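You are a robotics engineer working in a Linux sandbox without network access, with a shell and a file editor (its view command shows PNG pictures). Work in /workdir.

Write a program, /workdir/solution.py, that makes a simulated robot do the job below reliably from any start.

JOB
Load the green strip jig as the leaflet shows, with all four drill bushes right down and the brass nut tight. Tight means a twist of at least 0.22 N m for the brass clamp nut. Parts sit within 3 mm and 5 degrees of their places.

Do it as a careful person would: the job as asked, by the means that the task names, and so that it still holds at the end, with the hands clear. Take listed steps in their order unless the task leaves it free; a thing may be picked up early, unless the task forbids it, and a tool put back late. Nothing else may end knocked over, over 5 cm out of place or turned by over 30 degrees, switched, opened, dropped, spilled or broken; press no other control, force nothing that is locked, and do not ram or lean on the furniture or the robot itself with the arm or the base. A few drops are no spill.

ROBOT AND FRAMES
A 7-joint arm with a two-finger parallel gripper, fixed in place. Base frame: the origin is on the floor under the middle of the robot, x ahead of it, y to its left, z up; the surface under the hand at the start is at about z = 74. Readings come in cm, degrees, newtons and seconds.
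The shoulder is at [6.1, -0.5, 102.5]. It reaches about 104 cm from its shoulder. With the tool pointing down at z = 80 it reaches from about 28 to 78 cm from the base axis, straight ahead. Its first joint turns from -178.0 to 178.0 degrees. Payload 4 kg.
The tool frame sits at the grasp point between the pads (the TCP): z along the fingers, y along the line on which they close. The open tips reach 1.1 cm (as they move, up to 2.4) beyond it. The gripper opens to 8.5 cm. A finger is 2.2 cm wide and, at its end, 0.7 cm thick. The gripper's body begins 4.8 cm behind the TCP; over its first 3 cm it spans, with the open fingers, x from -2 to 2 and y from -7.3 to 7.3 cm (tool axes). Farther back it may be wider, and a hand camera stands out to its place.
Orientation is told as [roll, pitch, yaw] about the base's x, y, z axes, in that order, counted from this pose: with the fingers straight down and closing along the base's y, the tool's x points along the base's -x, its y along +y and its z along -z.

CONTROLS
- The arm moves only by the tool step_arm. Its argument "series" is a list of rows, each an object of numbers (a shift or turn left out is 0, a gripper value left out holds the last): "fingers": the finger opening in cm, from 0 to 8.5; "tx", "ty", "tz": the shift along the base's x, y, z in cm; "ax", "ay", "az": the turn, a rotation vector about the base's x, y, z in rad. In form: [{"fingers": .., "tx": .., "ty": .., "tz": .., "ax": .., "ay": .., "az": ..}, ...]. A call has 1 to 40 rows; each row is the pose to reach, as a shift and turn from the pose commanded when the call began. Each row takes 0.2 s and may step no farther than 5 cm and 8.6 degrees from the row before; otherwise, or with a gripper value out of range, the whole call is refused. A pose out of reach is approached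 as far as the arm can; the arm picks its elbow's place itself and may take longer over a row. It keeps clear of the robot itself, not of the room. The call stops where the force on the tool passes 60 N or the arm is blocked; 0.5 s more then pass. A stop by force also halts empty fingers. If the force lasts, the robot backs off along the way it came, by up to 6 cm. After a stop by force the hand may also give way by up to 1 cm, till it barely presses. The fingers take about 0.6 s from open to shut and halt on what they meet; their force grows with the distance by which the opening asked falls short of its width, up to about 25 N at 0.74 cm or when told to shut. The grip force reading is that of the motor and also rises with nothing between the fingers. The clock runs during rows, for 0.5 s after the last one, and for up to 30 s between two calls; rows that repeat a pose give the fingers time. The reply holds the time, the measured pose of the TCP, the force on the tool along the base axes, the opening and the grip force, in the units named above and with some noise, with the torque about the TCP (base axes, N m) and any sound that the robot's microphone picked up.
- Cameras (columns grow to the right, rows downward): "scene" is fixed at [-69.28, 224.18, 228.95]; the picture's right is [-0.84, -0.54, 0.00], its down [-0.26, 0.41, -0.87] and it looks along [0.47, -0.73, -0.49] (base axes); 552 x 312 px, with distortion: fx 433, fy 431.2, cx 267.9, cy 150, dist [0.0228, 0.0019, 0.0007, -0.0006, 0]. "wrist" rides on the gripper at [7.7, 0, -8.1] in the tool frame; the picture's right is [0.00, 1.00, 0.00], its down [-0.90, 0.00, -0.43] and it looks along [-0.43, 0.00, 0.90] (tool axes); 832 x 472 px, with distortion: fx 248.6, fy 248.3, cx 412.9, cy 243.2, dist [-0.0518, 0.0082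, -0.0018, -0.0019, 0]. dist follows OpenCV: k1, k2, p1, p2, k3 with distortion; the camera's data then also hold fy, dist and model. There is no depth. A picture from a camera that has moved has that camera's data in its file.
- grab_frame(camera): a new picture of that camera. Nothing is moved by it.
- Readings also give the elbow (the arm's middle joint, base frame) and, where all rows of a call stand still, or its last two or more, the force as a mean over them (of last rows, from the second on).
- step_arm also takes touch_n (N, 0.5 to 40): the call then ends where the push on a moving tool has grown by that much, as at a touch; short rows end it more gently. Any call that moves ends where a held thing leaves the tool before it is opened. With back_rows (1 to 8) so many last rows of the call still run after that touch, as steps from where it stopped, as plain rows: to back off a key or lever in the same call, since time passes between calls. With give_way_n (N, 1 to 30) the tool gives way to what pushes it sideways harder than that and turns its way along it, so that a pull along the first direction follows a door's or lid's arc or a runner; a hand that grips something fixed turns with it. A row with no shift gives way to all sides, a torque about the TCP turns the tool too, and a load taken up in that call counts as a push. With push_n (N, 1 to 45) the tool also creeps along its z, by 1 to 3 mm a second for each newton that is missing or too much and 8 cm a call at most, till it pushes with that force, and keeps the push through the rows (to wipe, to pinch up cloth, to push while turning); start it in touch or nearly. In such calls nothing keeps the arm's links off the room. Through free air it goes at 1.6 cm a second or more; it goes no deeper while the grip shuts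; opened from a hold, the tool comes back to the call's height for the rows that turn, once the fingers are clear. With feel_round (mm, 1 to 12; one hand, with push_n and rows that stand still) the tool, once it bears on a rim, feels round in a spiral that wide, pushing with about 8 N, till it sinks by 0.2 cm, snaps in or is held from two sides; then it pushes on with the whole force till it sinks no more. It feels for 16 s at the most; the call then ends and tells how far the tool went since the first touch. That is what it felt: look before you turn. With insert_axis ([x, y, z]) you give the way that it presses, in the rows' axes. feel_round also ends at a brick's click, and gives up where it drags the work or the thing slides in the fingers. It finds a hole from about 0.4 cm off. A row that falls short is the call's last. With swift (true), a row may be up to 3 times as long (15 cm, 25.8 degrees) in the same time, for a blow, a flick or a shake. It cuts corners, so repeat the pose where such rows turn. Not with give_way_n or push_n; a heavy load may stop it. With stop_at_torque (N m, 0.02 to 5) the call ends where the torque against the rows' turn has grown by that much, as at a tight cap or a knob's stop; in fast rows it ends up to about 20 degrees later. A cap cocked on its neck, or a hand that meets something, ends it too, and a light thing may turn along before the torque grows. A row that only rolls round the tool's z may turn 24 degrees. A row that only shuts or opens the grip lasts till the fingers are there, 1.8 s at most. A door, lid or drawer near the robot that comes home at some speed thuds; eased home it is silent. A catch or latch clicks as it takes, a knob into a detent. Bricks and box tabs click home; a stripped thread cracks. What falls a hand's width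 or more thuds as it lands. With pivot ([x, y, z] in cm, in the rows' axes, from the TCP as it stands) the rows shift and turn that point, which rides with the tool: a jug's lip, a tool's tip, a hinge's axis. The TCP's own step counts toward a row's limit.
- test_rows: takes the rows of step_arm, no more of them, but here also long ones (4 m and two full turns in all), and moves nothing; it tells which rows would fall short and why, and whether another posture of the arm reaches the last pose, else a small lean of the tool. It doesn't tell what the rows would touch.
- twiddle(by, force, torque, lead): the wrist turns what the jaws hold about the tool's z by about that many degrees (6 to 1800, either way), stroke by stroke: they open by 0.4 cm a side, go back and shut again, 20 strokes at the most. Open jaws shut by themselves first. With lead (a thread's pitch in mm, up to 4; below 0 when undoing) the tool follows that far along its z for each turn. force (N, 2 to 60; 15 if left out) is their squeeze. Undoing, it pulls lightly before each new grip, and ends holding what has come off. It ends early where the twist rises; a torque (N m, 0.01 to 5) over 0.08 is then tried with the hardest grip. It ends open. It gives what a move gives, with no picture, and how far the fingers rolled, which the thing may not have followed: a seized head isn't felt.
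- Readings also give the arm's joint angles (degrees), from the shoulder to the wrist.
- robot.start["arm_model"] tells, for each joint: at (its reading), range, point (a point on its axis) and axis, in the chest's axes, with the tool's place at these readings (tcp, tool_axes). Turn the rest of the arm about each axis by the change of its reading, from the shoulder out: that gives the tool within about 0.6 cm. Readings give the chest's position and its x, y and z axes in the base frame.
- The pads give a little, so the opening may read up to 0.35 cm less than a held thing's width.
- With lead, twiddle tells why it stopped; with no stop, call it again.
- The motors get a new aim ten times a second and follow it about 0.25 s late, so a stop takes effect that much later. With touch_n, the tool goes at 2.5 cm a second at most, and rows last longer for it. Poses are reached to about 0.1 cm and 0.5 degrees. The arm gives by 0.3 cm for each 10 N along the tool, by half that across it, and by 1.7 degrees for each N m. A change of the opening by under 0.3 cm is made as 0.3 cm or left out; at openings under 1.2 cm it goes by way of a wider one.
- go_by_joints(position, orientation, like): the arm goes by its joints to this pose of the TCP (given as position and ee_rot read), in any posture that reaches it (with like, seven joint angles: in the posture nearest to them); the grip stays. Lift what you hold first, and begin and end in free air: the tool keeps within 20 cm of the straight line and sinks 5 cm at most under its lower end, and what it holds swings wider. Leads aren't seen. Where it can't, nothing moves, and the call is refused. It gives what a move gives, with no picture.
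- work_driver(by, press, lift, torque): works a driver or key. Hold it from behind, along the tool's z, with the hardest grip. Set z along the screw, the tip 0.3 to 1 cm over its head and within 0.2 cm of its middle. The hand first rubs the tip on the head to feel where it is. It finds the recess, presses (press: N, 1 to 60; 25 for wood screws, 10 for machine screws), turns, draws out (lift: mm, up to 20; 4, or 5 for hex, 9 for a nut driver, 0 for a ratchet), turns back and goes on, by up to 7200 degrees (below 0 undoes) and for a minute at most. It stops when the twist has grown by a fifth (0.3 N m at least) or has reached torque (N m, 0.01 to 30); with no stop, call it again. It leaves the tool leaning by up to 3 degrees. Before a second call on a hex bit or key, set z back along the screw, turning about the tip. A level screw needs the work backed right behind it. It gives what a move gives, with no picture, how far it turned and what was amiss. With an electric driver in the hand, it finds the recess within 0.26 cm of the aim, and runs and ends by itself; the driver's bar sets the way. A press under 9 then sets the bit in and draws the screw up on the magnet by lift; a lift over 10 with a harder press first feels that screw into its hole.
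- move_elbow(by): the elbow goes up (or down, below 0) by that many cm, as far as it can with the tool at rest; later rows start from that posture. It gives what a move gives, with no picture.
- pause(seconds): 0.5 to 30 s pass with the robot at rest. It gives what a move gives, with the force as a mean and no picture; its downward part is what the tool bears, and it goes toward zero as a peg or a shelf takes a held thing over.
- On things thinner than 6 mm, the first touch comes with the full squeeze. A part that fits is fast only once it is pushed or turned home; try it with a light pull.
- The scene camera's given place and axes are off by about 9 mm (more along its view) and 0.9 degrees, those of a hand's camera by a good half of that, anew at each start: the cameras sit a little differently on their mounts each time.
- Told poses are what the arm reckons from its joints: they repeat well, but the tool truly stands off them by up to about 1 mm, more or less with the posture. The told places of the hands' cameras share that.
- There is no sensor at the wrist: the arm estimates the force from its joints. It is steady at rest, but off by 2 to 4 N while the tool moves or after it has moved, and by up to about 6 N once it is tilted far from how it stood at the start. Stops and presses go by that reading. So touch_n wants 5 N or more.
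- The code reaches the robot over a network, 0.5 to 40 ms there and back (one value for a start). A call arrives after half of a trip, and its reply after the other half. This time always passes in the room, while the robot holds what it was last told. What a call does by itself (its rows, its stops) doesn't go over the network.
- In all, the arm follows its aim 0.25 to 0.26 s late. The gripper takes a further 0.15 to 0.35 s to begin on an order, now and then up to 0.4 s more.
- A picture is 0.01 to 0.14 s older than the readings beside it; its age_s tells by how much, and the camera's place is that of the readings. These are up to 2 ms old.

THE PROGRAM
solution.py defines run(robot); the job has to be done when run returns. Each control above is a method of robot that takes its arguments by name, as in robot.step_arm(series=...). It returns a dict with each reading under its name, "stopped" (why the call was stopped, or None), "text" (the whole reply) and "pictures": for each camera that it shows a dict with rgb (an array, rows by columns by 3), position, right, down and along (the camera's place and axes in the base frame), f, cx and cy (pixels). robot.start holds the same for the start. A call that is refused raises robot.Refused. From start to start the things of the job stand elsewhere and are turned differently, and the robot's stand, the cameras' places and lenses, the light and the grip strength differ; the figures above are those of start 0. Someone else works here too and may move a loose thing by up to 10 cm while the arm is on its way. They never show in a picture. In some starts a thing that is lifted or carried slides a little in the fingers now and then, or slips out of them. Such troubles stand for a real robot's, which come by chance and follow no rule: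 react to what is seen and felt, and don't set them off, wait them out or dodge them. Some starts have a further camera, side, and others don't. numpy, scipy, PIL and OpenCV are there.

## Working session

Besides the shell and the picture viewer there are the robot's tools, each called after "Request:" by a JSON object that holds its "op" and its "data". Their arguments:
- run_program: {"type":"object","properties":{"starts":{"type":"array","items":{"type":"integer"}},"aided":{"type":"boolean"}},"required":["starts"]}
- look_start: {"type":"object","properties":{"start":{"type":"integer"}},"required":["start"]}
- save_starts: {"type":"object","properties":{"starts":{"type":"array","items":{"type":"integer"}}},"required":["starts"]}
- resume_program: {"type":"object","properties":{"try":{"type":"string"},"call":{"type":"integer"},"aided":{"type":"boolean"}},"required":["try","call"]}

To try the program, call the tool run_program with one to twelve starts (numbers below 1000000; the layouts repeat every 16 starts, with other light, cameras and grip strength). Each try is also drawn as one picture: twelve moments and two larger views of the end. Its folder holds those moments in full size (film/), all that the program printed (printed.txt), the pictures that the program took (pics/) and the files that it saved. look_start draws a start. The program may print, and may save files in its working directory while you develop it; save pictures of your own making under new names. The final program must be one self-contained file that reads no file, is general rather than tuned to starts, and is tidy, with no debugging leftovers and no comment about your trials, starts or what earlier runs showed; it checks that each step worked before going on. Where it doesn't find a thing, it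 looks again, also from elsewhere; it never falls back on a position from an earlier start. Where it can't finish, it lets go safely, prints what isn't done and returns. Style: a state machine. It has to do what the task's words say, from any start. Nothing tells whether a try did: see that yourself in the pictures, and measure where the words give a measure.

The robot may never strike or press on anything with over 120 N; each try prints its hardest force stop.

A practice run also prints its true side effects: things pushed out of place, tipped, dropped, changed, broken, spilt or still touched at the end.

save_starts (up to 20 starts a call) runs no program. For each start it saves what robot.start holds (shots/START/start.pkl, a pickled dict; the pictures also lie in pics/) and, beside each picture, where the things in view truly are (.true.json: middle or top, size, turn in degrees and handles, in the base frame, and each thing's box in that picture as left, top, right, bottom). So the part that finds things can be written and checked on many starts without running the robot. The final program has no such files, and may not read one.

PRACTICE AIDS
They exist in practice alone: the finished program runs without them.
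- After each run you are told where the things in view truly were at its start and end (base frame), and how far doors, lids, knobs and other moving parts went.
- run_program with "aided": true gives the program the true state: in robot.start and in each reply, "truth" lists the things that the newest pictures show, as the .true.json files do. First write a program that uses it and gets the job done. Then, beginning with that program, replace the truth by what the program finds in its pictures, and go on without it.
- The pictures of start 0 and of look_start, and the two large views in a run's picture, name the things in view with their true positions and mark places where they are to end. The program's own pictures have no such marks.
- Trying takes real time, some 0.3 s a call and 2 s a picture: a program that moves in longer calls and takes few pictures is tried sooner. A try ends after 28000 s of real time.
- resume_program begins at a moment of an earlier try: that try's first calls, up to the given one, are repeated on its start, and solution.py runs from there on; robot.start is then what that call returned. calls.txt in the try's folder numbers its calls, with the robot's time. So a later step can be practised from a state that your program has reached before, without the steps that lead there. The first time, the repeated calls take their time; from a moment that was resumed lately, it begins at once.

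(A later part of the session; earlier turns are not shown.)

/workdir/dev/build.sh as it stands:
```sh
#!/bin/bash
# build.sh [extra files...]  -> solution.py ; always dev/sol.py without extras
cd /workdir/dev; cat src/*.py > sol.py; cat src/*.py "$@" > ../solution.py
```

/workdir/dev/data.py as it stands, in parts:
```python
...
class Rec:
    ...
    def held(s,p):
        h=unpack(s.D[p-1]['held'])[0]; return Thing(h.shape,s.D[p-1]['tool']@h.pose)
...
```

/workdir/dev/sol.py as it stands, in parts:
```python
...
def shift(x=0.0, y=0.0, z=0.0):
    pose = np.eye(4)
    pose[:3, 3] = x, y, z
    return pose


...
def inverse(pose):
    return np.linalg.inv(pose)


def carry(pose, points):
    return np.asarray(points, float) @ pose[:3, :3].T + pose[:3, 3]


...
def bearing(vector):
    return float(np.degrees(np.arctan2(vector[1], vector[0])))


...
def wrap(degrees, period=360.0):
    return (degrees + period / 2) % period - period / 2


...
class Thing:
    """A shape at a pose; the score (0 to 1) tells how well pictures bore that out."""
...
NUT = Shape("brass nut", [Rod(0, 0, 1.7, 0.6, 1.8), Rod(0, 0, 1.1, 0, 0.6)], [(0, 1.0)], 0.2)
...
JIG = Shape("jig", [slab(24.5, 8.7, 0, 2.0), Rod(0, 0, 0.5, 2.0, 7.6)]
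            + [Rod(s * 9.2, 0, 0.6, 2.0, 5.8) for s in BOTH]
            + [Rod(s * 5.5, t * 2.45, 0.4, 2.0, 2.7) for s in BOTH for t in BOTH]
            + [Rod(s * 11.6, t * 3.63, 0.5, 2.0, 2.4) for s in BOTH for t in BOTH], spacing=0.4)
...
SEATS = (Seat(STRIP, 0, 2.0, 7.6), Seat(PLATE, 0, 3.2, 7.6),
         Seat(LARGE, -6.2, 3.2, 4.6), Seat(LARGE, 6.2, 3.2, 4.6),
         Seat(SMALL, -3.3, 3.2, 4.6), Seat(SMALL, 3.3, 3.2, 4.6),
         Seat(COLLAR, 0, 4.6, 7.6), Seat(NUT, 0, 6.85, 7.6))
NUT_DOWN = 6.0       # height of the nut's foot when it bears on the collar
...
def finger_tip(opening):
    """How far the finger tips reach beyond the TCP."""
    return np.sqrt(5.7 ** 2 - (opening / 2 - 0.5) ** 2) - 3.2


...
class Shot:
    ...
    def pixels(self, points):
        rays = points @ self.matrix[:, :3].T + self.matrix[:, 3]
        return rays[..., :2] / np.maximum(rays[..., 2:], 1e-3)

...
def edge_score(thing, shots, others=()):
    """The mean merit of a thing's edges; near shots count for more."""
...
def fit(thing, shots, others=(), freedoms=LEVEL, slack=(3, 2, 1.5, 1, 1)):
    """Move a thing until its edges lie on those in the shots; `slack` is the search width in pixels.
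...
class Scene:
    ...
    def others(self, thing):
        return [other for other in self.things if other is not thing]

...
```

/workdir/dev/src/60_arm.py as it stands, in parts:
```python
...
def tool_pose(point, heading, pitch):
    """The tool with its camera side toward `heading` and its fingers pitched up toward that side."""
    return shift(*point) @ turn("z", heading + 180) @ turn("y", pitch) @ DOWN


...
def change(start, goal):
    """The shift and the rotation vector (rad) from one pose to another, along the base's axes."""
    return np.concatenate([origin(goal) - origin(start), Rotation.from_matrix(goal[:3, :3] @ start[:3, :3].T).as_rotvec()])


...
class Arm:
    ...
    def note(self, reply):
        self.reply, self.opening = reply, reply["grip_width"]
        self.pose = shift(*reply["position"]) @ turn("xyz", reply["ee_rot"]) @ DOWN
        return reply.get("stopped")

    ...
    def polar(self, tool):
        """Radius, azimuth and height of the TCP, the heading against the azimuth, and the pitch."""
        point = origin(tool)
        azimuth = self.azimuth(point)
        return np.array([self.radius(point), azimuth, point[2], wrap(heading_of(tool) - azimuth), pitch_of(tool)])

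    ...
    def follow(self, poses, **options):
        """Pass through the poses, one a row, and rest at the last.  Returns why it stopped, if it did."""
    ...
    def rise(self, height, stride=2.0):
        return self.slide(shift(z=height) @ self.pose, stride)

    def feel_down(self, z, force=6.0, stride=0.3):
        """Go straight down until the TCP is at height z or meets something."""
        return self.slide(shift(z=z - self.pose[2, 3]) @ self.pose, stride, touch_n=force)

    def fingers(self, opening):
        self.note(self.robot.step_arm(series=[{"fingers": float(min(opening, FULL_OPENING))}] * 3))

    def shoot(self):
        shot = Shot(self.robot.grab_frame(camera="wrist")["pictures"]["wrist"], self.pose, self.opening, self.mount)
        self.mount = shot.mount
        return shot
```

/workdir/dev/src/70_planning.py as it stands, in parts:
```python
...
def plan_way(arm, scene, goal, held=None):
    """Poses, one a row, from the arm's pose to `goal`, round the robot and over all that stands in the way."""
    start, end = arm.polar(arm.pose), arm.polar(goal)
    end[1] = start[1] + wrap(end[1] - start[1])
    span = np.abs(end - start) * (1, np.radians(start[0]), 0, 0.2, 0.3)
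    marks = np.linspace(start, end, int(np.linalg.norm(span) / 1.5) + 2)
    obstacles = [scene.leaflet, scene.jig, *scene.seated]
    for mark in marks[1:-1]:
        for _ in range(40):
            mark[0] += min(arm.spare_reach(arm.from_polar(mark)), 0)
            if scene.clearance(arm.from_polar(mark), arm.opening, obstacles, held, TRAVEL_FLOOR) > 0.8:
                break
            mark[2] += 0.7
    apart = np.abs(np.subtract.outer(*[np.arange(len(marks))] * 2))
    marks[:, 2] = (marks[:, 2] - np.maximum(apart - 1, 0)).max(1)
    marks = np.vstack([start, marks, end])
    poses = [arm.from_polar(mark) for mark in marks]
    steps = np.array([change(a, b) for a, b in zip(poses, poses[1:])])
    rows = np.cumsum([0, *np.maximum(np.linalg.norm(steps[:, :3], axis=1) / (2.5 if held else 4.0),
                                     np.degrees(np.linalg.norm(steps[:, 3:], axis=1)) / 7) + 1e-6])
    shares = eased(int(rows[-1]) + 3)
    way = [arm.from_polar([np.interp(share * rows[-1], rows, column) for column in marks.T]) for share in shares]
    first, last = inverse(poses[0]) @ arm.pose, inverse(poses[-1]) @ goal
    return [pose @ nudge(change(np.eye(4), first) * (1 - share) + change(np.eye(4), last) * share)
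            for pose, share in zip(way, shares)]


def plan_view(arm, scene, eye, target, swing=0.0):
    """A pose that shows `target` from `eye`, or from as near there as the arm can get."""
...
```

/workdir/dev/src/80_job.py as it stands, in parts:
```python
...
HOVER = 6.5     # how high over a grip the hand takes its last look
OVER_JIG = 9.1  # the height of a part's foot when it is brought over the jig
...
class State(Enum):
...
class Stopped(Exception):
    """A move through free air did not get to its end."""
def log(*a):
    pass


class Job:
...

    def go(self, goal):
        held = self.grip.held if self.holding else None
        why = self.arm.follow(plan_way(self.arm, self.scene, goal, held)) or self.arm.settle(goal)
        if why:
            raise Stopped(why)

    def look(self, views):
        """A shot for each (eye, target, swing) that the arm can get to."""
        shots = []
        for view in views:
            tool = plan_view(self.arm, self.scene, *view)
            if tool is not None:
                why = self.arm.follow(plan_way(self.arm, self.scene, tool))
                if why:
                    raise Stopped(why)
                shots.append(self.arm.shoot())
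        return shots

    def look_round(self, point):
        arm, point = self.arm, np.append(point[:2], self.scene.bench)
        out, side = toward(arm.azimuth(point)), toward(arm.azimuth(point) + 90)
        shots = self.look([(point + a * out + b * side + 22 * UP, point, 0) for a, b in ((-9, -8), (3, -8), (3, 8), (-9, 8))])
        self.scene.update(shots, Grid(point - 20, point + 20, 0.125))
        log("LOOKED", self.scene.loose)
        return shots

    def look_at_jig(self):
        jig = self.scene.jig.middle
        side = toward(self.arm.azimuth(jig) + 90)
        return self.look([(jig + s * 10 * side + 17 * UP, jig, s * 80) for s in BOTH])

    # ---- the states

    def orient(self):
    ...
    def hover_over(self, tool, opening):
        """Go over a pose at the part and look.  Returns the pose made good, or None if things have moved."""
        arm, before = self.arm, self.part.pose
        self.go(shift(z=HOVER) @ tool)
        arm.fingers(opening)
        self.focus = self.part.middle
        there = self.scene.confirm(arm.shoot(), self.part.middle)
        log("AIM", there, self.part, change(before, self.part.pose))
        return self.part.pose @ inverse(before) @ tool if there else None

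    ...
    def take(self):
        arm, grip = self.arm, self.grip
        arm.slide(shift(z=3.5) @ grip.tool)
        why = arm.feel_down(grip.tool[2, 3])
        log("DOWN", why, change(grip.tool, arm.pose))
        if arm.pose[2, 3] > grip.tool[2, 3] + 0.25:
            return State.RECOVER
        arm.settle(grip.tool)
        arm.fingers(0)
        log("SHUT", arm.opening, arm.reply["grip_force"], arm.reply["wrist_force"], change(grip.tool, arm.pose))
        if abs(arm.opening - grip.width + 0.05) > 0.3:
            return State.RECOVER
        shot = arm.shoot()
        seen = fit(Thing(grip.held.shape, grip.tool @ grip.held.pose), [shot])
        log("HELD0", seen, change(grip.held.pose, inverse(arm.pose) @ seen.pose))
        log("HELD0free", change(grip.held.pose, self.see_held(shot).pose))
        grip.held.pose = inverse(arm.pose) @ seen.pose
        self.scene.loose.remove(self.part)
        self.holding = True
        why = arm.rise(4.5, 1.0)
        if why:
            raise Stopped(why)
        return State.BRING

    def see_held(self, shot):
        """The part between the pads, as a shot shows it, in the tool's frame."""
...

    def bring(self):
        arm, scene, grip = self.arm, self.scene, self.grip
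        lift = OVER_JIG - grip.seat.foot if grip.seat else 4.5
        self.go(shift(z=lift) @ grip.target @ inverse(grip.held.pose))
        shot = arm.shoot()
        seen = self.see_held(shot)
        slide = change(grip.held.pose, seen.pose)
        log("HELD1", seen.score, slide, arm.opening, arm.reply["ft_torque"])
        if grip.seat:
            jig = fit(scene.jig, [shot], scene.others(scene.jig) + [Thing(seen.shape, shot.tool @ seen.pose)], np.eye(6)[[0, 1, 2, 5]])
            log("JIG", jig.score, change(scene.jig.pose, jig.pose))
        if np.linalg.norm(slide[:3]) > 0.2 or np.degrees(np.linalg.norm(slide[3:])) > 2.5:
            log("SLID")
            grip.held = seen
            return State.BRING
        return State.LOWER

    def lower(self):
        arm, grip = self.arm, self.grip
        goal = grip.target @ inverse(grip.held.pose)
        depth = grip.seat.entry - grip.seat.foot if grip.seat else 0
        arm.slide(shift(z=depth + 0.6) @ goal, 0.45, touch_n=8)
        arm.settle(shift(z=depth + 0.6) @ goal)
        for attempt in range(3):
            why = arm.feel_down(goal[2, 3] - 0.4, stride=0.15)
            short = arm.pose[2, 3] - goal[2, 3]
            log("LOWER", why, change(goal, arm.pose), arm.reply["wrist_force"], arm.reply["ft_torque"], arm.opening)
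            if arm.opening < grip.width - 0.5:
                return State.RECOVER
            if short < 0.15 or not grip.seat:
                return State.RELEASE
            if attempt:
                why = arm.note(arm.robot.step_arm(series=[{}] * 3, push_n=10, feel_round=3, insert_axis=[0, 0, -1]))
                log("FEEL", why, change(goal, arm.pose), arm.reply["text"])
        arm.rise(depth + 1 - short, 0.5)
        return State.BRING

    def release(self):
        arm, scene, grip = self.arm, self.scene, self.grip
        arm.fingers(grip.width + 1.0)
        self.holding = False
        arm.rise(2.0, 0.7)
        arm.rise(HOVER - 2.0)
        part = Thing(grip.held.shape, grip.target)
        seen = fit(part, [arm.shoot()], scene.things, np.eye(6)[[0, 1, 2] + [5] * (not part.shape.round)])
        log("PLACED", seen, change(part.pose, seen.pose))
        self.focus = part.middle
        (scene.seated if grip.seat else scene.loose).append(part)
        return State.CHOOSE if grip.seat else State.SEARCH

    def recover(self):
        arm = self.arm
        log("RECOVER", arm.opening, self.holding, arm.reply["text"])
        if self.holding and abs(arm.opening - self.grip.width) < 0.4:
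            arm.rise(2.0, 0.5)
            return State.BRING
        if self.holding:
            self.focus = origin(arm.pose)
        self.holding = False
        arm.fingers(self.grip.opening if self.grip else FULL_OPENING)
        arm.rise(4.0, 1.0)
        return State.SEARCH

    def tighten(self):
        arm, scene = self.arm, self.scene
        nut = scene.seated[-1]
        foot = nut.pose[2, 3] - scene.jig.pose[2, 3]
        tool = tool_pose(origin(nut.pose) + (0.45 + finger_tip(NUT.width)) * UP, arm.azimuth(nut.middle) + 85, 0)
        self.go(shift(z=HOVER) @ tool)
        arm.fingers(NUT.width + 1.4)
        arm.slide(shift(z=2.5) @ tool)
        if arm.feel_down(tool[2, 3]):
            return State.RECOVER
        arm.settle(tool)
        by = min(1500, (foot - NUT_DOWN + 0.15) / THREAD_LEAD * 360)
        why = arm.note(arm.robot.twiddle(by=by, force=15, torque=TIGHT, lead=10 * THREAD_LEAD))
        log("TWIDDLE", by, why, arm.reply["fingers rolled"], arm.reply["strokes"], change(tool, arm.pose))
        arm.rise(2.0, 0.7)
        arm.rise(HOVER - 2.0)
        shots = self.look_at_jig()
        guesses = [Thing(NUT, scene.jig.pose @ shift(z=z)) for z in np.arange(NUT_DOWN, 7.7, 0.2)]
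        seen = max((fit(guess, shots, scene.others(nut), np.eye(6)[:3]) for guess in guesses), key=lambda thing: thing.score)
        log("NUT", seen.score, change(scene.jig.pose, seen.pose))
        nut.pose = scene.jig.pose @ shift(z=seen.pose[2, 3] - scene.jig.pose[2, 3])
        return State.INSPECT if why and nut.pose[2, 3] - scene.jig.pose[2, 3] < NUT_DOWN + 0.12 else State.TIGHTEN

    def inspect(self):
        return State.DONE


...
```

View /workdir/dev/v.png

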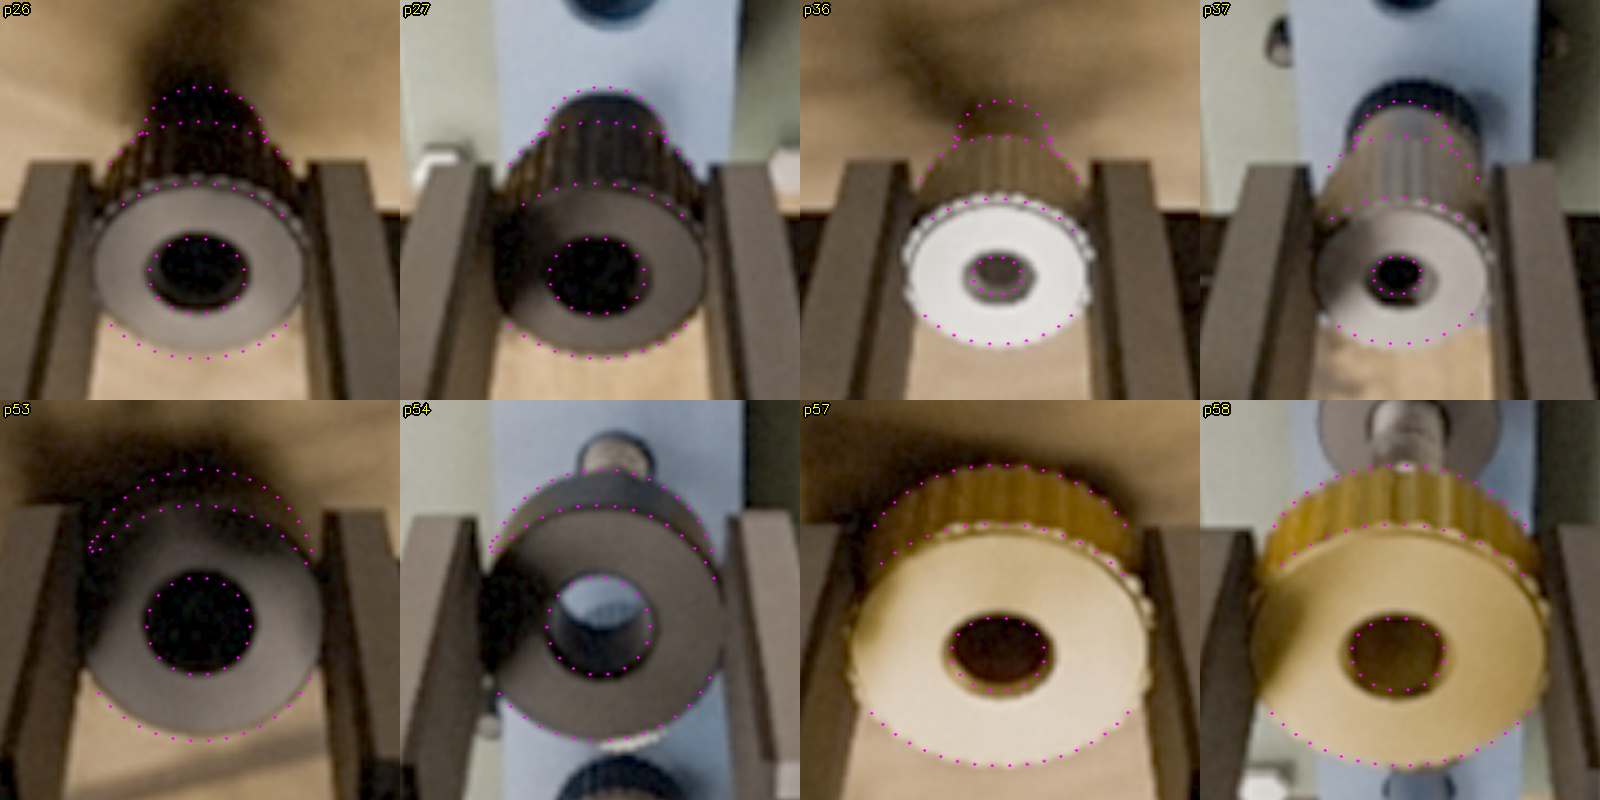

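```bash
cd /workdir/dev; python3 - <<'E'
def sub(f,a,b,n=1):
    s=open(f).read(); assert a in s,(f,a); open(f,'w').write(s.replace(a,b) if n==0 else s.replace(a,b,n))
def between(f,a,b,new):
    s=open(f).read(); i=s.index(a); j=s.index(b,i); open(f,'w').write(s[:i]+new+s[j:])
open('ed.py','w').write('''
def sub(f,a,b):
    f='/workdir/dev/src/'+f; s=open(f).read(); assert s.count(a)==1,(f,a,s.count(a)); open(f,'w').write(s.replace(a,b))
def between(f,a,b,new):
    f='/workdir/dev/src/'+f; s=open(f).read(); i=s.index(a); j=s.index(b,i) if b else len(s); open(f,'w').write(s[:i]+new+s[j:])
''')
sub('src/70_planning.py','''    end[1] = start[1] + wrap(end[1] - start[1])
''','''    end[1] = start[1] + wrap(end[1] - start[1])
    start[3] = arm.wrist + wrap(start[3] - arm.wrist)
''')
sub('src/60_arm.py','''self.reply, self.opening = reply, reply["grip_width"]''','''self.reply, self.opening, self.wrist = reply, reply["grip_width"], reply["joint angles"][6]''')
J='src/80_job.py'
between(J,'    def go(self','    def look_round','''    def go(self, goal):
        arm = self.arm
        why = arm.follow(plan_way(arm, self.scene, goal, self.grip.held if self.holding else None))
        if why or np.linalg.norm(change(arm.pose, goal) * (1, 1, 1, 15, 15, 15)) > 1:
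            raise Stopped(why or "the arm fell short")

    def look(self, views):
        """A shot for each (eye, target, swing) that the arm can get to."""
        shots = []
        for view in views:
            tool = plan_view(self.arm, self.scene, *view)
            if tool is not None:
                self.go(tool)
                shots.append(self.arm.shoot())
        return shots

    def feel_top(self, seat, top):
        """Press on a part in the jig, whose top is expected at height `top`; returns how much higher it is."""
        arm, jig = self.arm, self.scene.jig
        opening = 1.2 if seat.along else 1.6
        point = carry(jig.pose, (seat.along, 0, top + finger_tip(opening)))
        tool = min((tool_pose(point, bearing(jig.pose[:3, 0]) + spin, 0) for spin in (0, 180)),
                   key=lambda tool: abs(arm.polar(tool)[3] - arm.wrist))
        self.go(shift(z=max(top + 1.8, 8.4) - top) @ tool)
        arm.fingers(opening)
        arm.slide(shift(z=1.5) @ tool, 0.45, touch_n=8)
        why = arm.feel_down(point[2] - 0.8, 8, 0.15)
        rest = arm.pose[2, 3] - point[2]
        log("TOP", why, change(tool, arm.pose), arm.reply["wrist_force"], arm.opening)
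        arm.rise(max(top + 1.8, 8.4) - top, 1.0)
        return rest

''')
between(J,'    def bring(self','    def lower(self','''    def bring(self):
        arm, scene, grip = self.arm, self.scene, self.grip
        lift = OVER_JIG - grip.seat.foot if grip.seat else 4.5
        self.go(shift(z=lift) @ grip.target @ inverse(grip.held.pose))
        shot = arm.shoot()
        seen = self.see_held(shot)
        slide = change(grip.held.pose, seen.pose)
        drift = np.linalg.norm(np.subtract(*(shot.pixels(carry(shot.tool @ thing.pose, seen.shape.surface)) for thing in (seen, grip.held))), axis=1).mean()
        log("HELD1", seen.score, slide, drift, arm.opening, arm.reply["ft_torque"])
        if grip.seat:
            jig = fit(scene.jig, [shot], scene.others(scene.jig) + [Thing(seen.shape, shot.tool @ seen.pose)], np.eye(6)[[0, 1, 2, 5]])
            log("JIG", jig.score, change(scene.jig.pose, jig.pose))
        if drift > 2.5 and seen.score > edge_score(Thing(seen.shape, shot.tool @ grip.held.pose), [shot]) + 0.15:
            log("SLID")
            grip.held = seen
            return State.BRING
        return State.LOWER

''')
between(J,'    def release(self','    def recover(self','''    def release(self):
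        arm, scene, grip = self.arm, self.scene, self.grip
        arm.fingers(grip.width + 1.0)
        self.holding = False
        arm.rise(3.0, 0.7)
        part = Thing(grip.held.shape, grip.target)
        self.focus = part.middle
        if not grip.seat:
            scene.loose.append(part)
            return State.SEARCH
        scene.seated.append(part)
        rest = self.feel_top(grip.seat, grip.seat.foot + part.shape.height)
        return State.CHOOSE

''')
between(J,'        log("TWIDDLE"','    def inspect','''        log("TWIDDLE", by, why, arm.reply["fingers rolled"], arm.reply["strokes"], change(tool, arm.pose), arm.reply["joint angles"])
        arm.rise(3.0, 0.7)
        foot += self.feel_top(SEATS[-1], foot + NUT.height - 0.3) - 0.3
        log("NUT", foot)
        nut.pose = scene.jig.pose @ shift(z=foot)
        return State.INSPECT if why and foot < NUT_DOWN + 0.2 else State.TIGHTEN

''')
sub(J,"if short < 0.15 or not grip.seat:","if short < 0.3 or not grip.seat:")
sub(J,'''log("DOWN", why, change''','''log("DOWN", bool(why), change''')
sub(J,'''log("LOWER", why, change''','''log("LOWER", why and why[:30], change''')
sub(J,'''log("TOP", why, change''','''log("TOP", bool(why), change''')
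sub(J,'''change(goal, arm.pose), arm.reply["text"])''','''change(goal, arm.pose), arm.reply["wrist_force"])''')
sub(J,'''        self.go(shift(z=HOVER) @ tool)
        arm.fingers(opening)''','''        self.go(shift(z=HOVER) @ tool)
        arm.fingers(opening)''')
E
./build.sh debug.py
```

```text
(no output)
```

Request:
{"op": "run_program", "data": {"starts": [1,2,3,4,5,6], "aided": true}}

```text
start 1: the program ran to its end; ended at 662 s after 245 calls; force stops 0; side effects: none; picture: runs/012_start1/film.png
truly, at the start (base frame, cm): steel wear strip middle [56.5, 15.7, 74.6], turned -88.0 degrees; blue bush plate middle [65.2, 37.9, 74.7], turned 147.0 degrees; large drill bush middle [58.7, -5.3, 75.3], turned -67.0 degrees; large drill bush middle [59.5, -12.4, 75.3], turned -156.0 degrees; small drill bush middle [74.8, -17.6, 75.9], turned -90.0 degrees; small drill bush middle [62.4, -30.5, 75.3], turned 172.0 degrees; clamp collar middle [77.5, -3.7, 74.7], turned -151.0 degrees; brass clamp nut middle [60.3, -21.3, 74.9], turned -20.0 degrees
truly, at the end (base frame, cm): steel wear strip middle [66.0, 10.0, 76.6], turned -90.0 degrees; blue bush plate middle [66.0, 10.0, 77.9], turned 90.0 degrees; large drill bush middle [66.0, 16.2, 78.5], turned 22.0 degrees; large drill bush middle [66.0, 3.8, 78.5], turned -66.0 degrees; small drill bush middle [66.1, 13.7, 79.4], turned -12.0 degrees; small drill bush middle [66.0, 6.7, 78.5], turned -83.0 degrees; clamp collar middle [66.1, 9.9, 79.3], turned -166.0 degrees; brass clamp nut middle [66.0, 10.0, 80.9], turned 67.0 degrees; leaflet middle [89.9, 22.3, 87.3], turned -97.0 degrees; drill bush block middle [74.8, -15.6, 74.9], turned -90.0 degrees
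State.DONE
293s cpu26 245c 41p BRING5x2 TIGHTEN8x3

start 2: the program ran to its end; ended at 715 s after 269 calls; force stops 0; side effects: none; picture: runs/012_start2/film.png
truly, at the start (base frame, cm): steel wear strip middle [41.8, 29.3, 74.6], turned 164.0 degrees; blue bush plate middle [57.0, 57.5, 74.7], turned -29.0 degrees; large drill bush middle [72.8, 7.4, 75.3], turned 135.0 degrees; large drill bush middle [58.4, -9.6, 75.3], turned -62.0 degrees; small drill bush middle [66.4, -6.5, 75.9], turned 115.0 degrees; small drill bush middle [75.9, -7.5, 75.3], turned 74.0 degrees; clamp collar middle [72.4, 12.3, 74.7], turned 174.0 degrees; brass clamp nut middle [52.9, -3.2, 74.9], turned 116.0 degrees
truly, at the end (base frame, cm): steel wear strip middle [61.0, 20.0, 76.6], turned 90.0 degrees; blue bush plate middle [61.0, 20.0, 77.9], turned -90.0 degrees; large drill bush middle [61.0, 26.2, 78.5], turned -166.0 degrees; large drill bush middle [61.0, 13.8, 78.5], turned 30.0 degrees; small drill bush middle [61.0, 23.3, 78.5], turned -161.0 degrees; small drill bush middle [61.0, 16.7, 78.5], turned 163.0 degrees; clamp collar middle [61.1, 20.0, 79.3], turned -167.0 degrees; brass clamp nut middle [61.0, 20.0, 80.9], turned -170.0 degrees; leaflet middle [90.2, 21.8, 87.3], turned -84.0 degrees; drill bush block middle [66.8, -8.4, 74.9], turned -83.0 degrees
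State.DONE
334s cpu29 269c 46p CHOOSE1x2 RAKE1x1 SEARCH1x1 BRING3x2 TIGHTEN8x3

start 3: the program ran to its end; ended at 694 s after 261 calls; force stops 0; side effects: none; picture: runs/012_start3/film.png
truly, at the start (base frame, cm): steel wear strip middle [48.6, 39.8, 74.6], turned 116.0 degrees; blue bush plate middle [69.0, 51.5, 74.7], turned 112.0 degrees; large drill bush middle [73.8, 3.5, 75.9], turned -83.0 degrees; large drill bush middle [74.2, -0.1, 75.9], turned -83.0 degrees; small drill bush middle [67.8, -10.5, 75.3], turned 83.0 degrees; clamp collar middle [60.1, -0.1, 74.7], turned -171.0 degrees; brass clamp nut middle [51.7, -9.6, 74.9], turned -29.0 degrees
truly, at the end (base frame, cm): steel wear strip middle [66.0, 20.0, 76.6], turned 90.0 degrees; blue bush plate middle [66.0, 20.0, 77.9], turned 90.0 degrees; large drill bush middle [66.0, 13.8, 78.5], turned -75.0 degrees; large drill bush middle [66.0, 26.2, 78.5], turned 0.0 degrees; small drill bush middle [66.0, 23.3, 78.5], turned -69.0 degrees; small drill bush middle [66.0, 16.7, 78.5], turned 172.0 degrees; clamp collar middle [66.0, 20.0, 79.3], turned -96.0 degrees; brass clamp nut middle [66.0, 20.0, 80.9], turned 42.0 degrees; drill bush block middle [74.4, -1.9, 74.9], turned -83.0 degrees; leaflet middle [93.2, 33.4, 87.3], turned -78.0 degrees
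State.DONE
324s cpu28 261c 45p CHOOSE1x2 RAKE1x1 SEARCH1x1 TIGHTEN8x3

start 4: the program ran to its end; ended at 679 s after 257 calls; force stops 0; side effects: none; picture: runs/012_start4/film.png
truly, at the start (base frame, cm): steel wear strip middle [45.9, 28.9, 74.6], turned 27.0 degrees; blue bush plate middle [65.6, 30.9, 74.7], turned -152.0 degrees; large drill bush middle [74.2, 1.2, 75.3], turned 75.0 degrees; large drill bush middle [73.7, -6.2, 75.3], turned 34.0 degrees; small drill bush middle [75.2, -23.0, 75.3], turned -31.0 degrees; small drill bush middle [59.3, -25.8, 75.3], turned -177.0 degrees; clamp collar middle [50.5, 7.3, 74.7], turned 82.0 degrees; brass clamp nut middle [41.0, -16.6, 74.9], turned -15.0 degrees; drill bush block middle [66.0, -22.0, 74.9], turned -90.0 degrees
truly, at the end (base frame, cm): steel wear strip middle [61.0, 5.0, 76.6], turned -90.0 degrees; blue bush plate middle [61.0, 5.0, 77.9], turned -90.0 degrees; large drill bush middle [60.9, -1.2, 78.5], turned 30.0 degrees; large drill bush middle [61.0, 11.2, 78.5], turned 109.0 degrees; small drill bush middle [61.0, 8.3, 78.5], turned 74.0 degrees; small drill bush middle [61.0, 1.7, 78.5], turned -72.0 degrees; clamp collar middle [61.0, 5.1, 79.3], turned 157.0 degrees; brass clamp nut middle [61.0, 5.0, 80.9], turned 55.0 degrees; drill bush block middle [66.0, -22.0, 74.9], turned -90.0 degrees; leaflet middle [91.5, 4.6, 87.3], turned -91.0 degrees
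State.DONE
307s cpu27 257c 45p CHOOSE1x2 AIM1x2 TAKE1x2 RECOVER1x1 SEARCH1x1 TIGHTEN8x3

start 5: the program ran to its end; ended at 754 s after 306 calls; force stops 0; side effects: none; picture: runs/012_start5/film.png
truly, at the start (base frame, cm): steel wear strip middle [53.6, 17.6, 74.6], turned 160.0 degrees; blue bush plate middle [79.8, 29.2, 74.7], turned 60.0 degrees; large drill bush middle [59.7, -5.6, 75.3], turned 73.0 degrees; large drill bush middle [83.6, -8.0, 75.9], turned -113.0 degrees; small drill bush middle [72.0, -13.7, 75.3], turned 153.0 degrees; small drill bush middle [85.2, -17.4, 75.0], turned -113.0 degrees; clamp collar middle [54.6, -6.4, 74.7], turned 84.0 degrees; brass clamp nut middle [54.3, -25.0, 74.9], turned 107.0 degrees
truly, at the end (base frame, cm): steel wear strip middle [71.0, 5.0, 76.6], turned 90.0 degrees; blue bush plate middle [71.0, 5.0, 77.9], turned 90.0 degrees; large drill bush middle [71.0, -1.2, 78.5], turned 73.0 degrees; large drill bush middle [70.9, 11.2, 78.5], turned -30.0 degrees; small drill bush middle [71.0, 1.7, 78.5], turned -116.0 degrees; small drill bush middle [71.0, 8.3, 78.5], turned -21.0 degrees; clamp collar middle [71.0, 5.0, 79.3], turned 160.0 degrees; brass clamp nut middle [71.0, 5.0, 80.9], turned 149.0 degrees; drill bush block middle [82.9, -9.7, 74.9], turned -113.0 degrees; leaflet middle [101.5, -3.0, 87.3], turned -88.0 degrees
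State.DONE
330s cpu29 306c 59p CHOOSE1x2 AIM1x2 TAKE1x2 RECOVER1x1 SEARCH1x1 CHOOSE5x3 AIM5x3 TAKE5x3 BRING5x3 LOWER5x3 RELEASE5x3 SEARCH5x2 TIGHTEN8x3

start 6: the program ran to its end; ended at 783 s after 299 calls; force stops 0; side effects: none; picture: runs/012_start6/film.png
truly, at the start (base frame, cm): steel wear strip middle [67.2, 49.2, 74.6], turned 43.0 degrees; blue bush plate middle [54.6, 34.7, 74.7], turned -157.0 degrees; large drill bush middle [56.4, 1.8, 75.3], turned -162.0 degrees; large drill bush middle [62.1, -11.0, 75.3], turned -30.0 degrees; small drill bush middle [72.3, -14.5, 75.9], turned -90.0 degrees; small drill bush middle [78.0, -15.1, 75.3], turned 83.0 degrees; clamp collar middle [75.2, -1.4, 74.7], turned 132.0 degrees; brass clamp nut middle [56.0, -13.2, 74.9], turned 38.0 degrees
truly, at the end (base frame, cm): steel wear strip middle [66.0, 15.0, 76.6], turned 90.0 degrees; blue bush plate middle [66.0, 15.0, 77.9], turned -90.0 degrees; large drill bush middle [66.1, 21.2, 78.5], turned -87.0 degrees; large drill bush middle [66.0, 8.8, 78.5], turned 60.0 degrees; small drill bush middle [66.0, 11.7, 78.5], turned -15.0 degrees; small drill bush middle [66.1, 18.2, 78.5], turned 160.0 degrees; clamp collar middle [66.0, 15.0, 79.3], turned 149.0 degrees; brass clamp nut middle [66.0, 15.0, 80.9], turned 50.0 degrees; leaflet middle [91.0, 15.5, 87.3], turned -93.0 degrees; drill bush block middle [72.3, -12.5, 74.9], turned -90.0 degrees
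State.DONE
367s cpu28 299c 55p BRING0x2 BRING1x3 LOWER1x2 CHOOSE6x3 AIM6x3 TAKE6x3 RECOVER6x2 SEARCH6x2 TIGHTEN8x3
```

```bash
cd /workdir/runs; cat > ../dev/seg.sh <<'E'
#!/bin/bash
# seg.sh run from_regex to_regex [width]
awk -v a="$2" -v b="$3" '$0~a{f=1} f&&$0~b&&n{exit} f{print;n++}' /workdir/runs/$1/log.txt | grep -v -E ' (STATE|JIG|HELD0free|SEE) ' | sed -e 's/stopped in row/row/' -e 's/; the commanded pose is now the measured one//' -e 's/: the force on th[a-z ]*//' | cut -c1-${4:-200}
E
chmod +x ../dev/seg.sh; S=../dev/seg.sh; echo == 1; $S 012_start1 'CHOOSE 5' 'CHOOSE 6'; echo == 4; $S 012_start4 'CHOOSE 1' 'BRING 1' 300; echo == 5; $S 012_start5 'CHOOSE 1' 'BRING 1' 300; echo == 6;  $S 012_start6 'BRING 0' 'CHOOSE 2';  $S 012_start6 'CHOOSE 6' 'CHOOSE 7' 260; grep -h SOUND 012*/log.txt
```

```text
== 1
c141 p31 GRIP <small bush [74.79, -17.61, 75.93] y-89.9 t0.0 s0.53> [70.87, -14.39, 78.79, 14.44, 8.0] 3.76 1.26 True
c144 p32 AIM True <small bush [74.81, -17.66, 75.93] y-90.0 t0.0 s0.53> [0.02, -0.05, 0.0][0.0, 0.0, -0.0]
c146 p32 DOWN False [0.04, -0.03, 0.08][-0.3, -0.1, -0.1]
c148 p32 SHUT 2.00 40.80 [-1.00 -0.70 0.30] [-0.03, 0.05, -0.05][0.2, -0.0, -0.1]
c149 p33 HELD0 <small bush [74.85, -17.67, 75.93] y-180.0 t0.0 s0.43> [0.07, 0.08, -0.04][-0.2, -0.0, -0.1]
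c152 p34 HELD1 0.50 [-2.31, 0.0, 0.35][-0.0, -35.7, -0.0] 13.62 2.00 [0.20 -0.03 -0.17]
c152 p34 SLID
c154 p35 HELD1 0.52 [-0.18, -0.0, 0.29][-0.0, 0.5, -0.0] 0.82 2.00 [-0.10 -0.08 -0.44]
c157 p35 LOWER None [-0.01, -0.06, -0.16][-0.1, 0.3, -0.2] [-0.60 -0.30 4.50] [-0.27 0.23 -0.11] 2.00
c163 p35 TOP True [0.05, 0.07, 0.36][-0.2, -0.1, -0.1] [-0.40 -0.10 1.00] 1.20
== 4
c57 p19 GRIP <blue plate [65.52, 30.96, 74.76] y27.6 t0.0 s0.62> [67.11, 27.48, 76.56, 0.15, 0.0] 5.80 0.28 True
c60 p20 AIM True <blue plate [65.49, 30.94, 74.76] y27.5 t0.0 s0.62> [-0.03, -0.02, 0.0][0.0, 0.0, -0.1]
c62 p20 DOWN True [0.02, 0.02, 0.78][-0.0, 0.2, -0.0]
c62 p20 RECOVER 5.84 False time: 138.2; position: [65.51, 30.96, 77.34]; ee_rot: [-0.1, -0.2, -152.5]; wrist_force: [-0.9, -0.2, 1.7]; ft_torque: [0.05, -0.22, 0.03]; grip_width: 5.84; grip_force: 0.0; joint angles: [29.3, 64.9, 5.8, 47.7, -5.8, 67.8, 2.9]; elbow: [39.5, 18.21, 120.3]; joints allow 
c72 p24 LOOKED [<bush block [66.02, -21.92, 75.01] y-90.0 t0.0 s0.64> <collar [50.44, 7.37, 74.76] y0.4 t0.0 s0.73> <brass nut [41.0, -16.53, 74.96] y0.2 t0.0 s0.63> <large bush [73.61, -6.09, 75.36] y-0.3 t0.0 s0.61> <large bush [74.19, 1.26, 75.36] y-0.6 t0.0 s0.60> <small bush [75.24, -22.88, 75.
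c72 p24 GRIP <blue plate [73.27, 33.05, 74.76] y28.1 t0.0 s0.68> [74.85, 26.17, 76.69, 1.92, 8.0] 5.80 1.28 True
c75 p25 AIM True <blue plate [73.27, 33.09, 74.76] y28.1 t0.0 s0.68> [-0.0, 0.04, 0.0][0.0, 0.0, -0.0]
c77 p25 DOWN False [-0.03, 0.04, 0.03][-0.1, 0.2, 0.0]
c79 p25 SHUT 4.00 34.70 [-0.10 -1.30 0.80] [0.05, -0.01, -0.01][0.2, -0.2, 0.2]
c80 p26 HELD0 <blue plate [73.3, 33.1, 74.76] y-151.9 t0.0 s0.59> [-0.01, -0.02, -0.01][-0.1, -0.3, 0.1]
== 5
c57 p19 GRIP <blue plate [79.72, 29.13, 74.77] y59.9 t0.0 s0.57> [76.76, 20.06, 76.79, 39.87, 16.0] 5.80 3.05 True
c60 p20 AIM True <blue plate [79.76, 29.11, 74.77] y60.1 t0.0 s0.57> [0.05, -0.02, 0.0][0.0, 0.0, 0.2]
c62 p20 DOWN True [0.02, -0.0, 0.76][0.0, -0.0, -0.1]
c62 p20 RECOVER 5.84 False time: 140.9; position: [78.17, 26.3, 77.55]; ee_rot: [0.0, 16.0, -120.0]; wrist_force: [-0.2, -0.2, 3.0]; ft_torque: [-0.06, 0.29, 0.07]; grip_width: 5.84; grip_force: 0.0; joint angles: [15.4, 72.3, -0.2, 32.4, -12.2, 64.3, 48.8]; elbow: [44.8, 10.09, 115.3]; joints allow
c72 p24 LOOKED [<bush block [82.81, -9.72, 75.02] y-112.6 t0.0 s0.57> <collar [54.47, -6.38, 74.77] y0.1 t0.0 s0.68> <large bush [59.55, -5.59, 75.37] y-0.1 t0.0 s0.58> <brass nut [54.26, -24.97, 74.97] y-0.2 t0.0 s0.54> <small bush [71.87, -13.72, 75.37] y0.0 t0.0 s0.50> <large bush [83.53, -8.02, 
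c72 p24 GRIP <blue plate [78.9, 34.46, 74.77] y59.2 t0.0 s0.61> [77.98, 23.98, 76.79, 35.18, 16.0] 5.80 3.05 True
c75 p25 AIM True <blue plate [78.94, 34.43, 74.77] y59.2 t0.0 s0.61> [0.04, -0.03, 0.0][0.0, 0.0, 0.0]
c77 p25 DOWN False [0.1, -0.02, -0.06][0.2, -0.3, 0.0]
c79 p25 SHUT 4.00 39.50 [0.20 -1.00 3.00] [-0.02, 0.03, 0.04][-0.2, 0.0, -0.0]
c80 p26 HELD0 <blue plate [78.92, 34.43, 74.77] y-121.0 t0.0 s0.54> [-0.02, 0.02, 0.03][0.0, 0.2, 0.2]
== 6
c46 p19 HELD1 0.59 [-0.2, -0.0, 0.67][-0.0, -13.0, -0.0] 6.93 4.00 [-0.17 0.03 -0.26]
c46 p19 SLID
c48 p20 HELD1 0.58 [0.02, 0.0, 0.07][0.0, 0.7, 0.0] 1.02 4.00 [-0.18 0.00 -0.29]
c51 p20 LOWER row 13: the force o [0.02, 0.21, 4.77][0.7, -0.2, 0.2] [0.10 3.60 -2.80] [-0.27 -0.05 -0.28] 4.00
c52 p20 LOWER row 26: the force o [0.0, 0.07, 1.56][0.4, 0.0, 0.0] [0.10 2.90 -2.20] [-0.17 0.08 0.03] 4.00
c53 p20 FEEL None [0.06, 0.14, 0.12][-0.8, 0.2, 0.8] [-4.10 -1.80 3.60]
c54 p20 LOWER row 5: the force on [0.08, 0.16, 0.12][-1.0, 0.2, 0.4] [-1.90 -0.70 -0.80] [-0.18 0.06 -0.37] 4.00
c60 p20 TOP True [0.01, 0.0, -0.09][0.3, 0.4, -0.1] [-0.50 0.00 1.70] 1.57
c61 p20 GRIP <blue plate [54.58, 34.76, 74.72] y22.6 t0.0 s0.67> [59.73, 35.59, 76.52, -13.02, 0.0] 5.80 0.34 True
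c64 p21 AIM True <blue plate [54.58, 34.73, 74.72] y22.5 t0.0 s0.67> [0.01, -0.03, 0.0][0.0, 0.0, -0.0]
c66 p21 DOWN False [-0.04, -0.01, 0.03][-0.1, -0.0, 0.1]
c68 p21 SHUT 4.00 27.10 [-1.30 0.70 2.30] [-0.01, -0.01, 0.06][-0.1, -0.1, 0.1]
c69 p22 HELD0 <blue plate [54.6, 34.68, 74.72] y-157.4 t0.0 s0.61> [0.01, 0.04, 0.06][0.1, -0.1, -0.0]
c72 p23 HELD1 0.56 [-0.0, -0.0, 0.03][0.0, -0.0, 0.0] 0.25 4.00 [-0.23 0.07 -0.13]
c75 p23 LOWER row 35: the force o [0.05, 0.06, 0.53][-0.1, 0.1, -0.1] [-0.20 0.30 1.50] [-0.07 -0.09 -0.29] 4.00
c76 p23 LOWER row 5: the force on [0.05, 0.06, 0.53][-0.1, 0.1, -0.1] [0.40 0.30 -0.30] [0.04 -0.11 -0.22] 4.00
c77 p23 FEEL None [-0.05, -0.03, 0.32][-0.2, -1.1, 1.1] [10.00 -4.10 4.60]
c78 p23 LOWER row 5: the force on [-0.03, -0.02, 0.32][-0.2, -1.1, 0.7] [1.10 1.00 -0.30] [0.12 0.06 -0.29] 4.00
c79 p23 FEEL row 3: it sank and bears again, or is held from two sides [-0.05, -0.09, 0.22][0.4, -1.6, 0.3] [2.00 1.10 -0.60]
c82 p24 HELD1 0.54 [0.09, -0.0, 0.23][0.0, -0.5, 0.0] 3.38 4.00 [0.11 -0.06 -0.23]
c82 p24 SLID
c84 p25 HELD1 0.50 [0.0, -0.0, -0.0][0.0, 0.3, -0.0] 0.25 4.00 [0.20 -0.23 -0.30]
c87 p25 LOWER row 38: the force o [0.02, 0.01, -0.01][-0.1, 0.0, 0.1] [-0.40 0.50 0.00] [0.21 -0.07 -0.12] 4.00
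c93 p25 TOP True [-0.0, 0.03, -0.1][-0.2, -0.1, 0.1] [0.00 -0.30 2.40] 1.60
c181 p37 GRIP <collar [75.27, -1.27, 74.72] y-0.1 t0.0 s0.70> [69.28, -1.04, 76.7, 60.91, 0.0] 4.60 0.25 True
c184 p38 AIM True <collar [75.26, -1.32, 74.72] y-0.1 t0.0 s0.70> [-0.02, -0.05, 0.0][0.0, 0.0, 0.0]
c186 p38 DOWN False [-0.04, 0.01, -0.0][-0.1, 0.2, -0.1]
c188 p38 SHUT 2.72 26.50 [0.40 -0.10 2.60] [-0.03, 0.01, 0.02][-0.1, 0.2, -0.1]
c189 p39 HELD0 <collar [75.31, -1.34, 74.72] y-120.1 t0.0 s0.47> [0.02, 0.09, 0.02][-0.1, 0.2, -0.1]
c190 p39 STOPPED row 7: the held thing left the tool
c190 p39 RECOVER 0.00 True time: 430.8; position: [75.27, -1.29, 81.13]; ee_rot: [0.0, -0.2, -120.2]; wrist_force: [0.1, 0.3, -0.9]; ft_torque: [0.0, 0.07, -0.17]; grip_width: 0.0; grip_force: 21.2; joint angles: [-2.1, 67.0, -3.8, 35.8, 3.7, 77.4, 59.7]; elbo
c200 p43 LOOKED [<bush block [72.33, -12.38, 74.97] y-90.4 t0.0 s0.71> <collar [74.02, -0.32, 74.72] y0.1 t0.0 s0.74> <brass nut [56.09, -13.15, 74.92] y0.0 t0.0 s0.58>]
c200 p43 GRIP <collar [74.02, -0.32, 74.72] y0.1 t0.0 s0.74> [68.03, -0.26, 76.7, 60.32, 0.0] 4.60 0.25 True
c203 p44 AIM True <collar [74.05, -0.33, 74.72] y0.1 t0.0 s0.74> [0.02, -0.01, 0.0][0.0, 0.0, 0.1]
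c205 p44 DOWN False [-0.01, -0.02, 0.05][0.0, 0.0, -0.1]
c207 p44 SHUT 2.72 26.40 [0.30 -0.50 1.40] [-0.01, 0.02, -0.07][0.0, 0.0, 0.4]
c208 p45 HELD0 <collar [74.11, -0.34, 74.72] y-119.9 t0.0 s0.47> [0.01, 0.07, -0.07][0.0, 0.0, 0.4]
c209 p45 STOPPED row 8: the held thing left the tool
c209 p45 RECOVER 0.00 True time: 458.8; position: [74.09, -0.35, 81.21]; ee_rot: [0.1, 0.0, -119.5]; wrist_force: [-0.5, -0.2, -0.9]; ft_torque: [-0.04, -0.02, -0.12]; grip_width: 0.0; grip_force: 19.4; joint angles: [-3.2, 64.5, -9.2, 41.8, 8.7, 74.0, 57.3]; 
c219 p49 LOOKED [<bush block [72.33, -12.39, 74.97] y-90.4 t0.0 s0.63> <collar [74.6, -0.5, 74.72] y-0.0 t0.0 s0.74> <brass nut [56.1, -13.13, 74.92] y-0.0 t0.0 s0.62>]
c219 p49 GRIP <collar [74.6, -0.5, 74.72] y-0.0 t0.0 s0.74> [68.6, -0.41, 76.7, 75.39, 0.0] 4.60 0.25 True
c222 p50 AIM True <collar [74.65, -0.52, 74.72] y0.0 t0.0 s0.74> [0.04, -0.02, 0.0][0.0, 0.0, 0.0]
c224 p50 DOWN False [0.0, 0.01, 0.02][0.2, -0.4, 0.1]
c226 p50 SHUT 2.80 26.60 [-0.40 -0.20 1.80] [0.0, 0.02, 0.02][-0.2, -0.0, 0.1]
c227 p51 HELD0 <collar [74.71, -0.54, 74.72] y-104.9 t0.0 s0.49> [-0.02, 0.06, 0.02][0.1, 0.2, 0.0]
c230 p52 HELD1 0.58 [-0.13, 0.0, 0.12][-0.0, -2.9, 0.0] 0.58 2.80 [0.34 -0.03 -0.15]
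c233 p52 LOWER row 30: the force o [-0.01, 0.04, 0.01][0.1, 0.2, 0.3] [-0.80 0.10 2.60] [0.06 -0.13 -0.15] 2.80
c239 p52 TOP True [0.04, 0.0, -0.1][-0.1, 0.0, -0.1] [-1.10 0.00 2.80] 1.60
```

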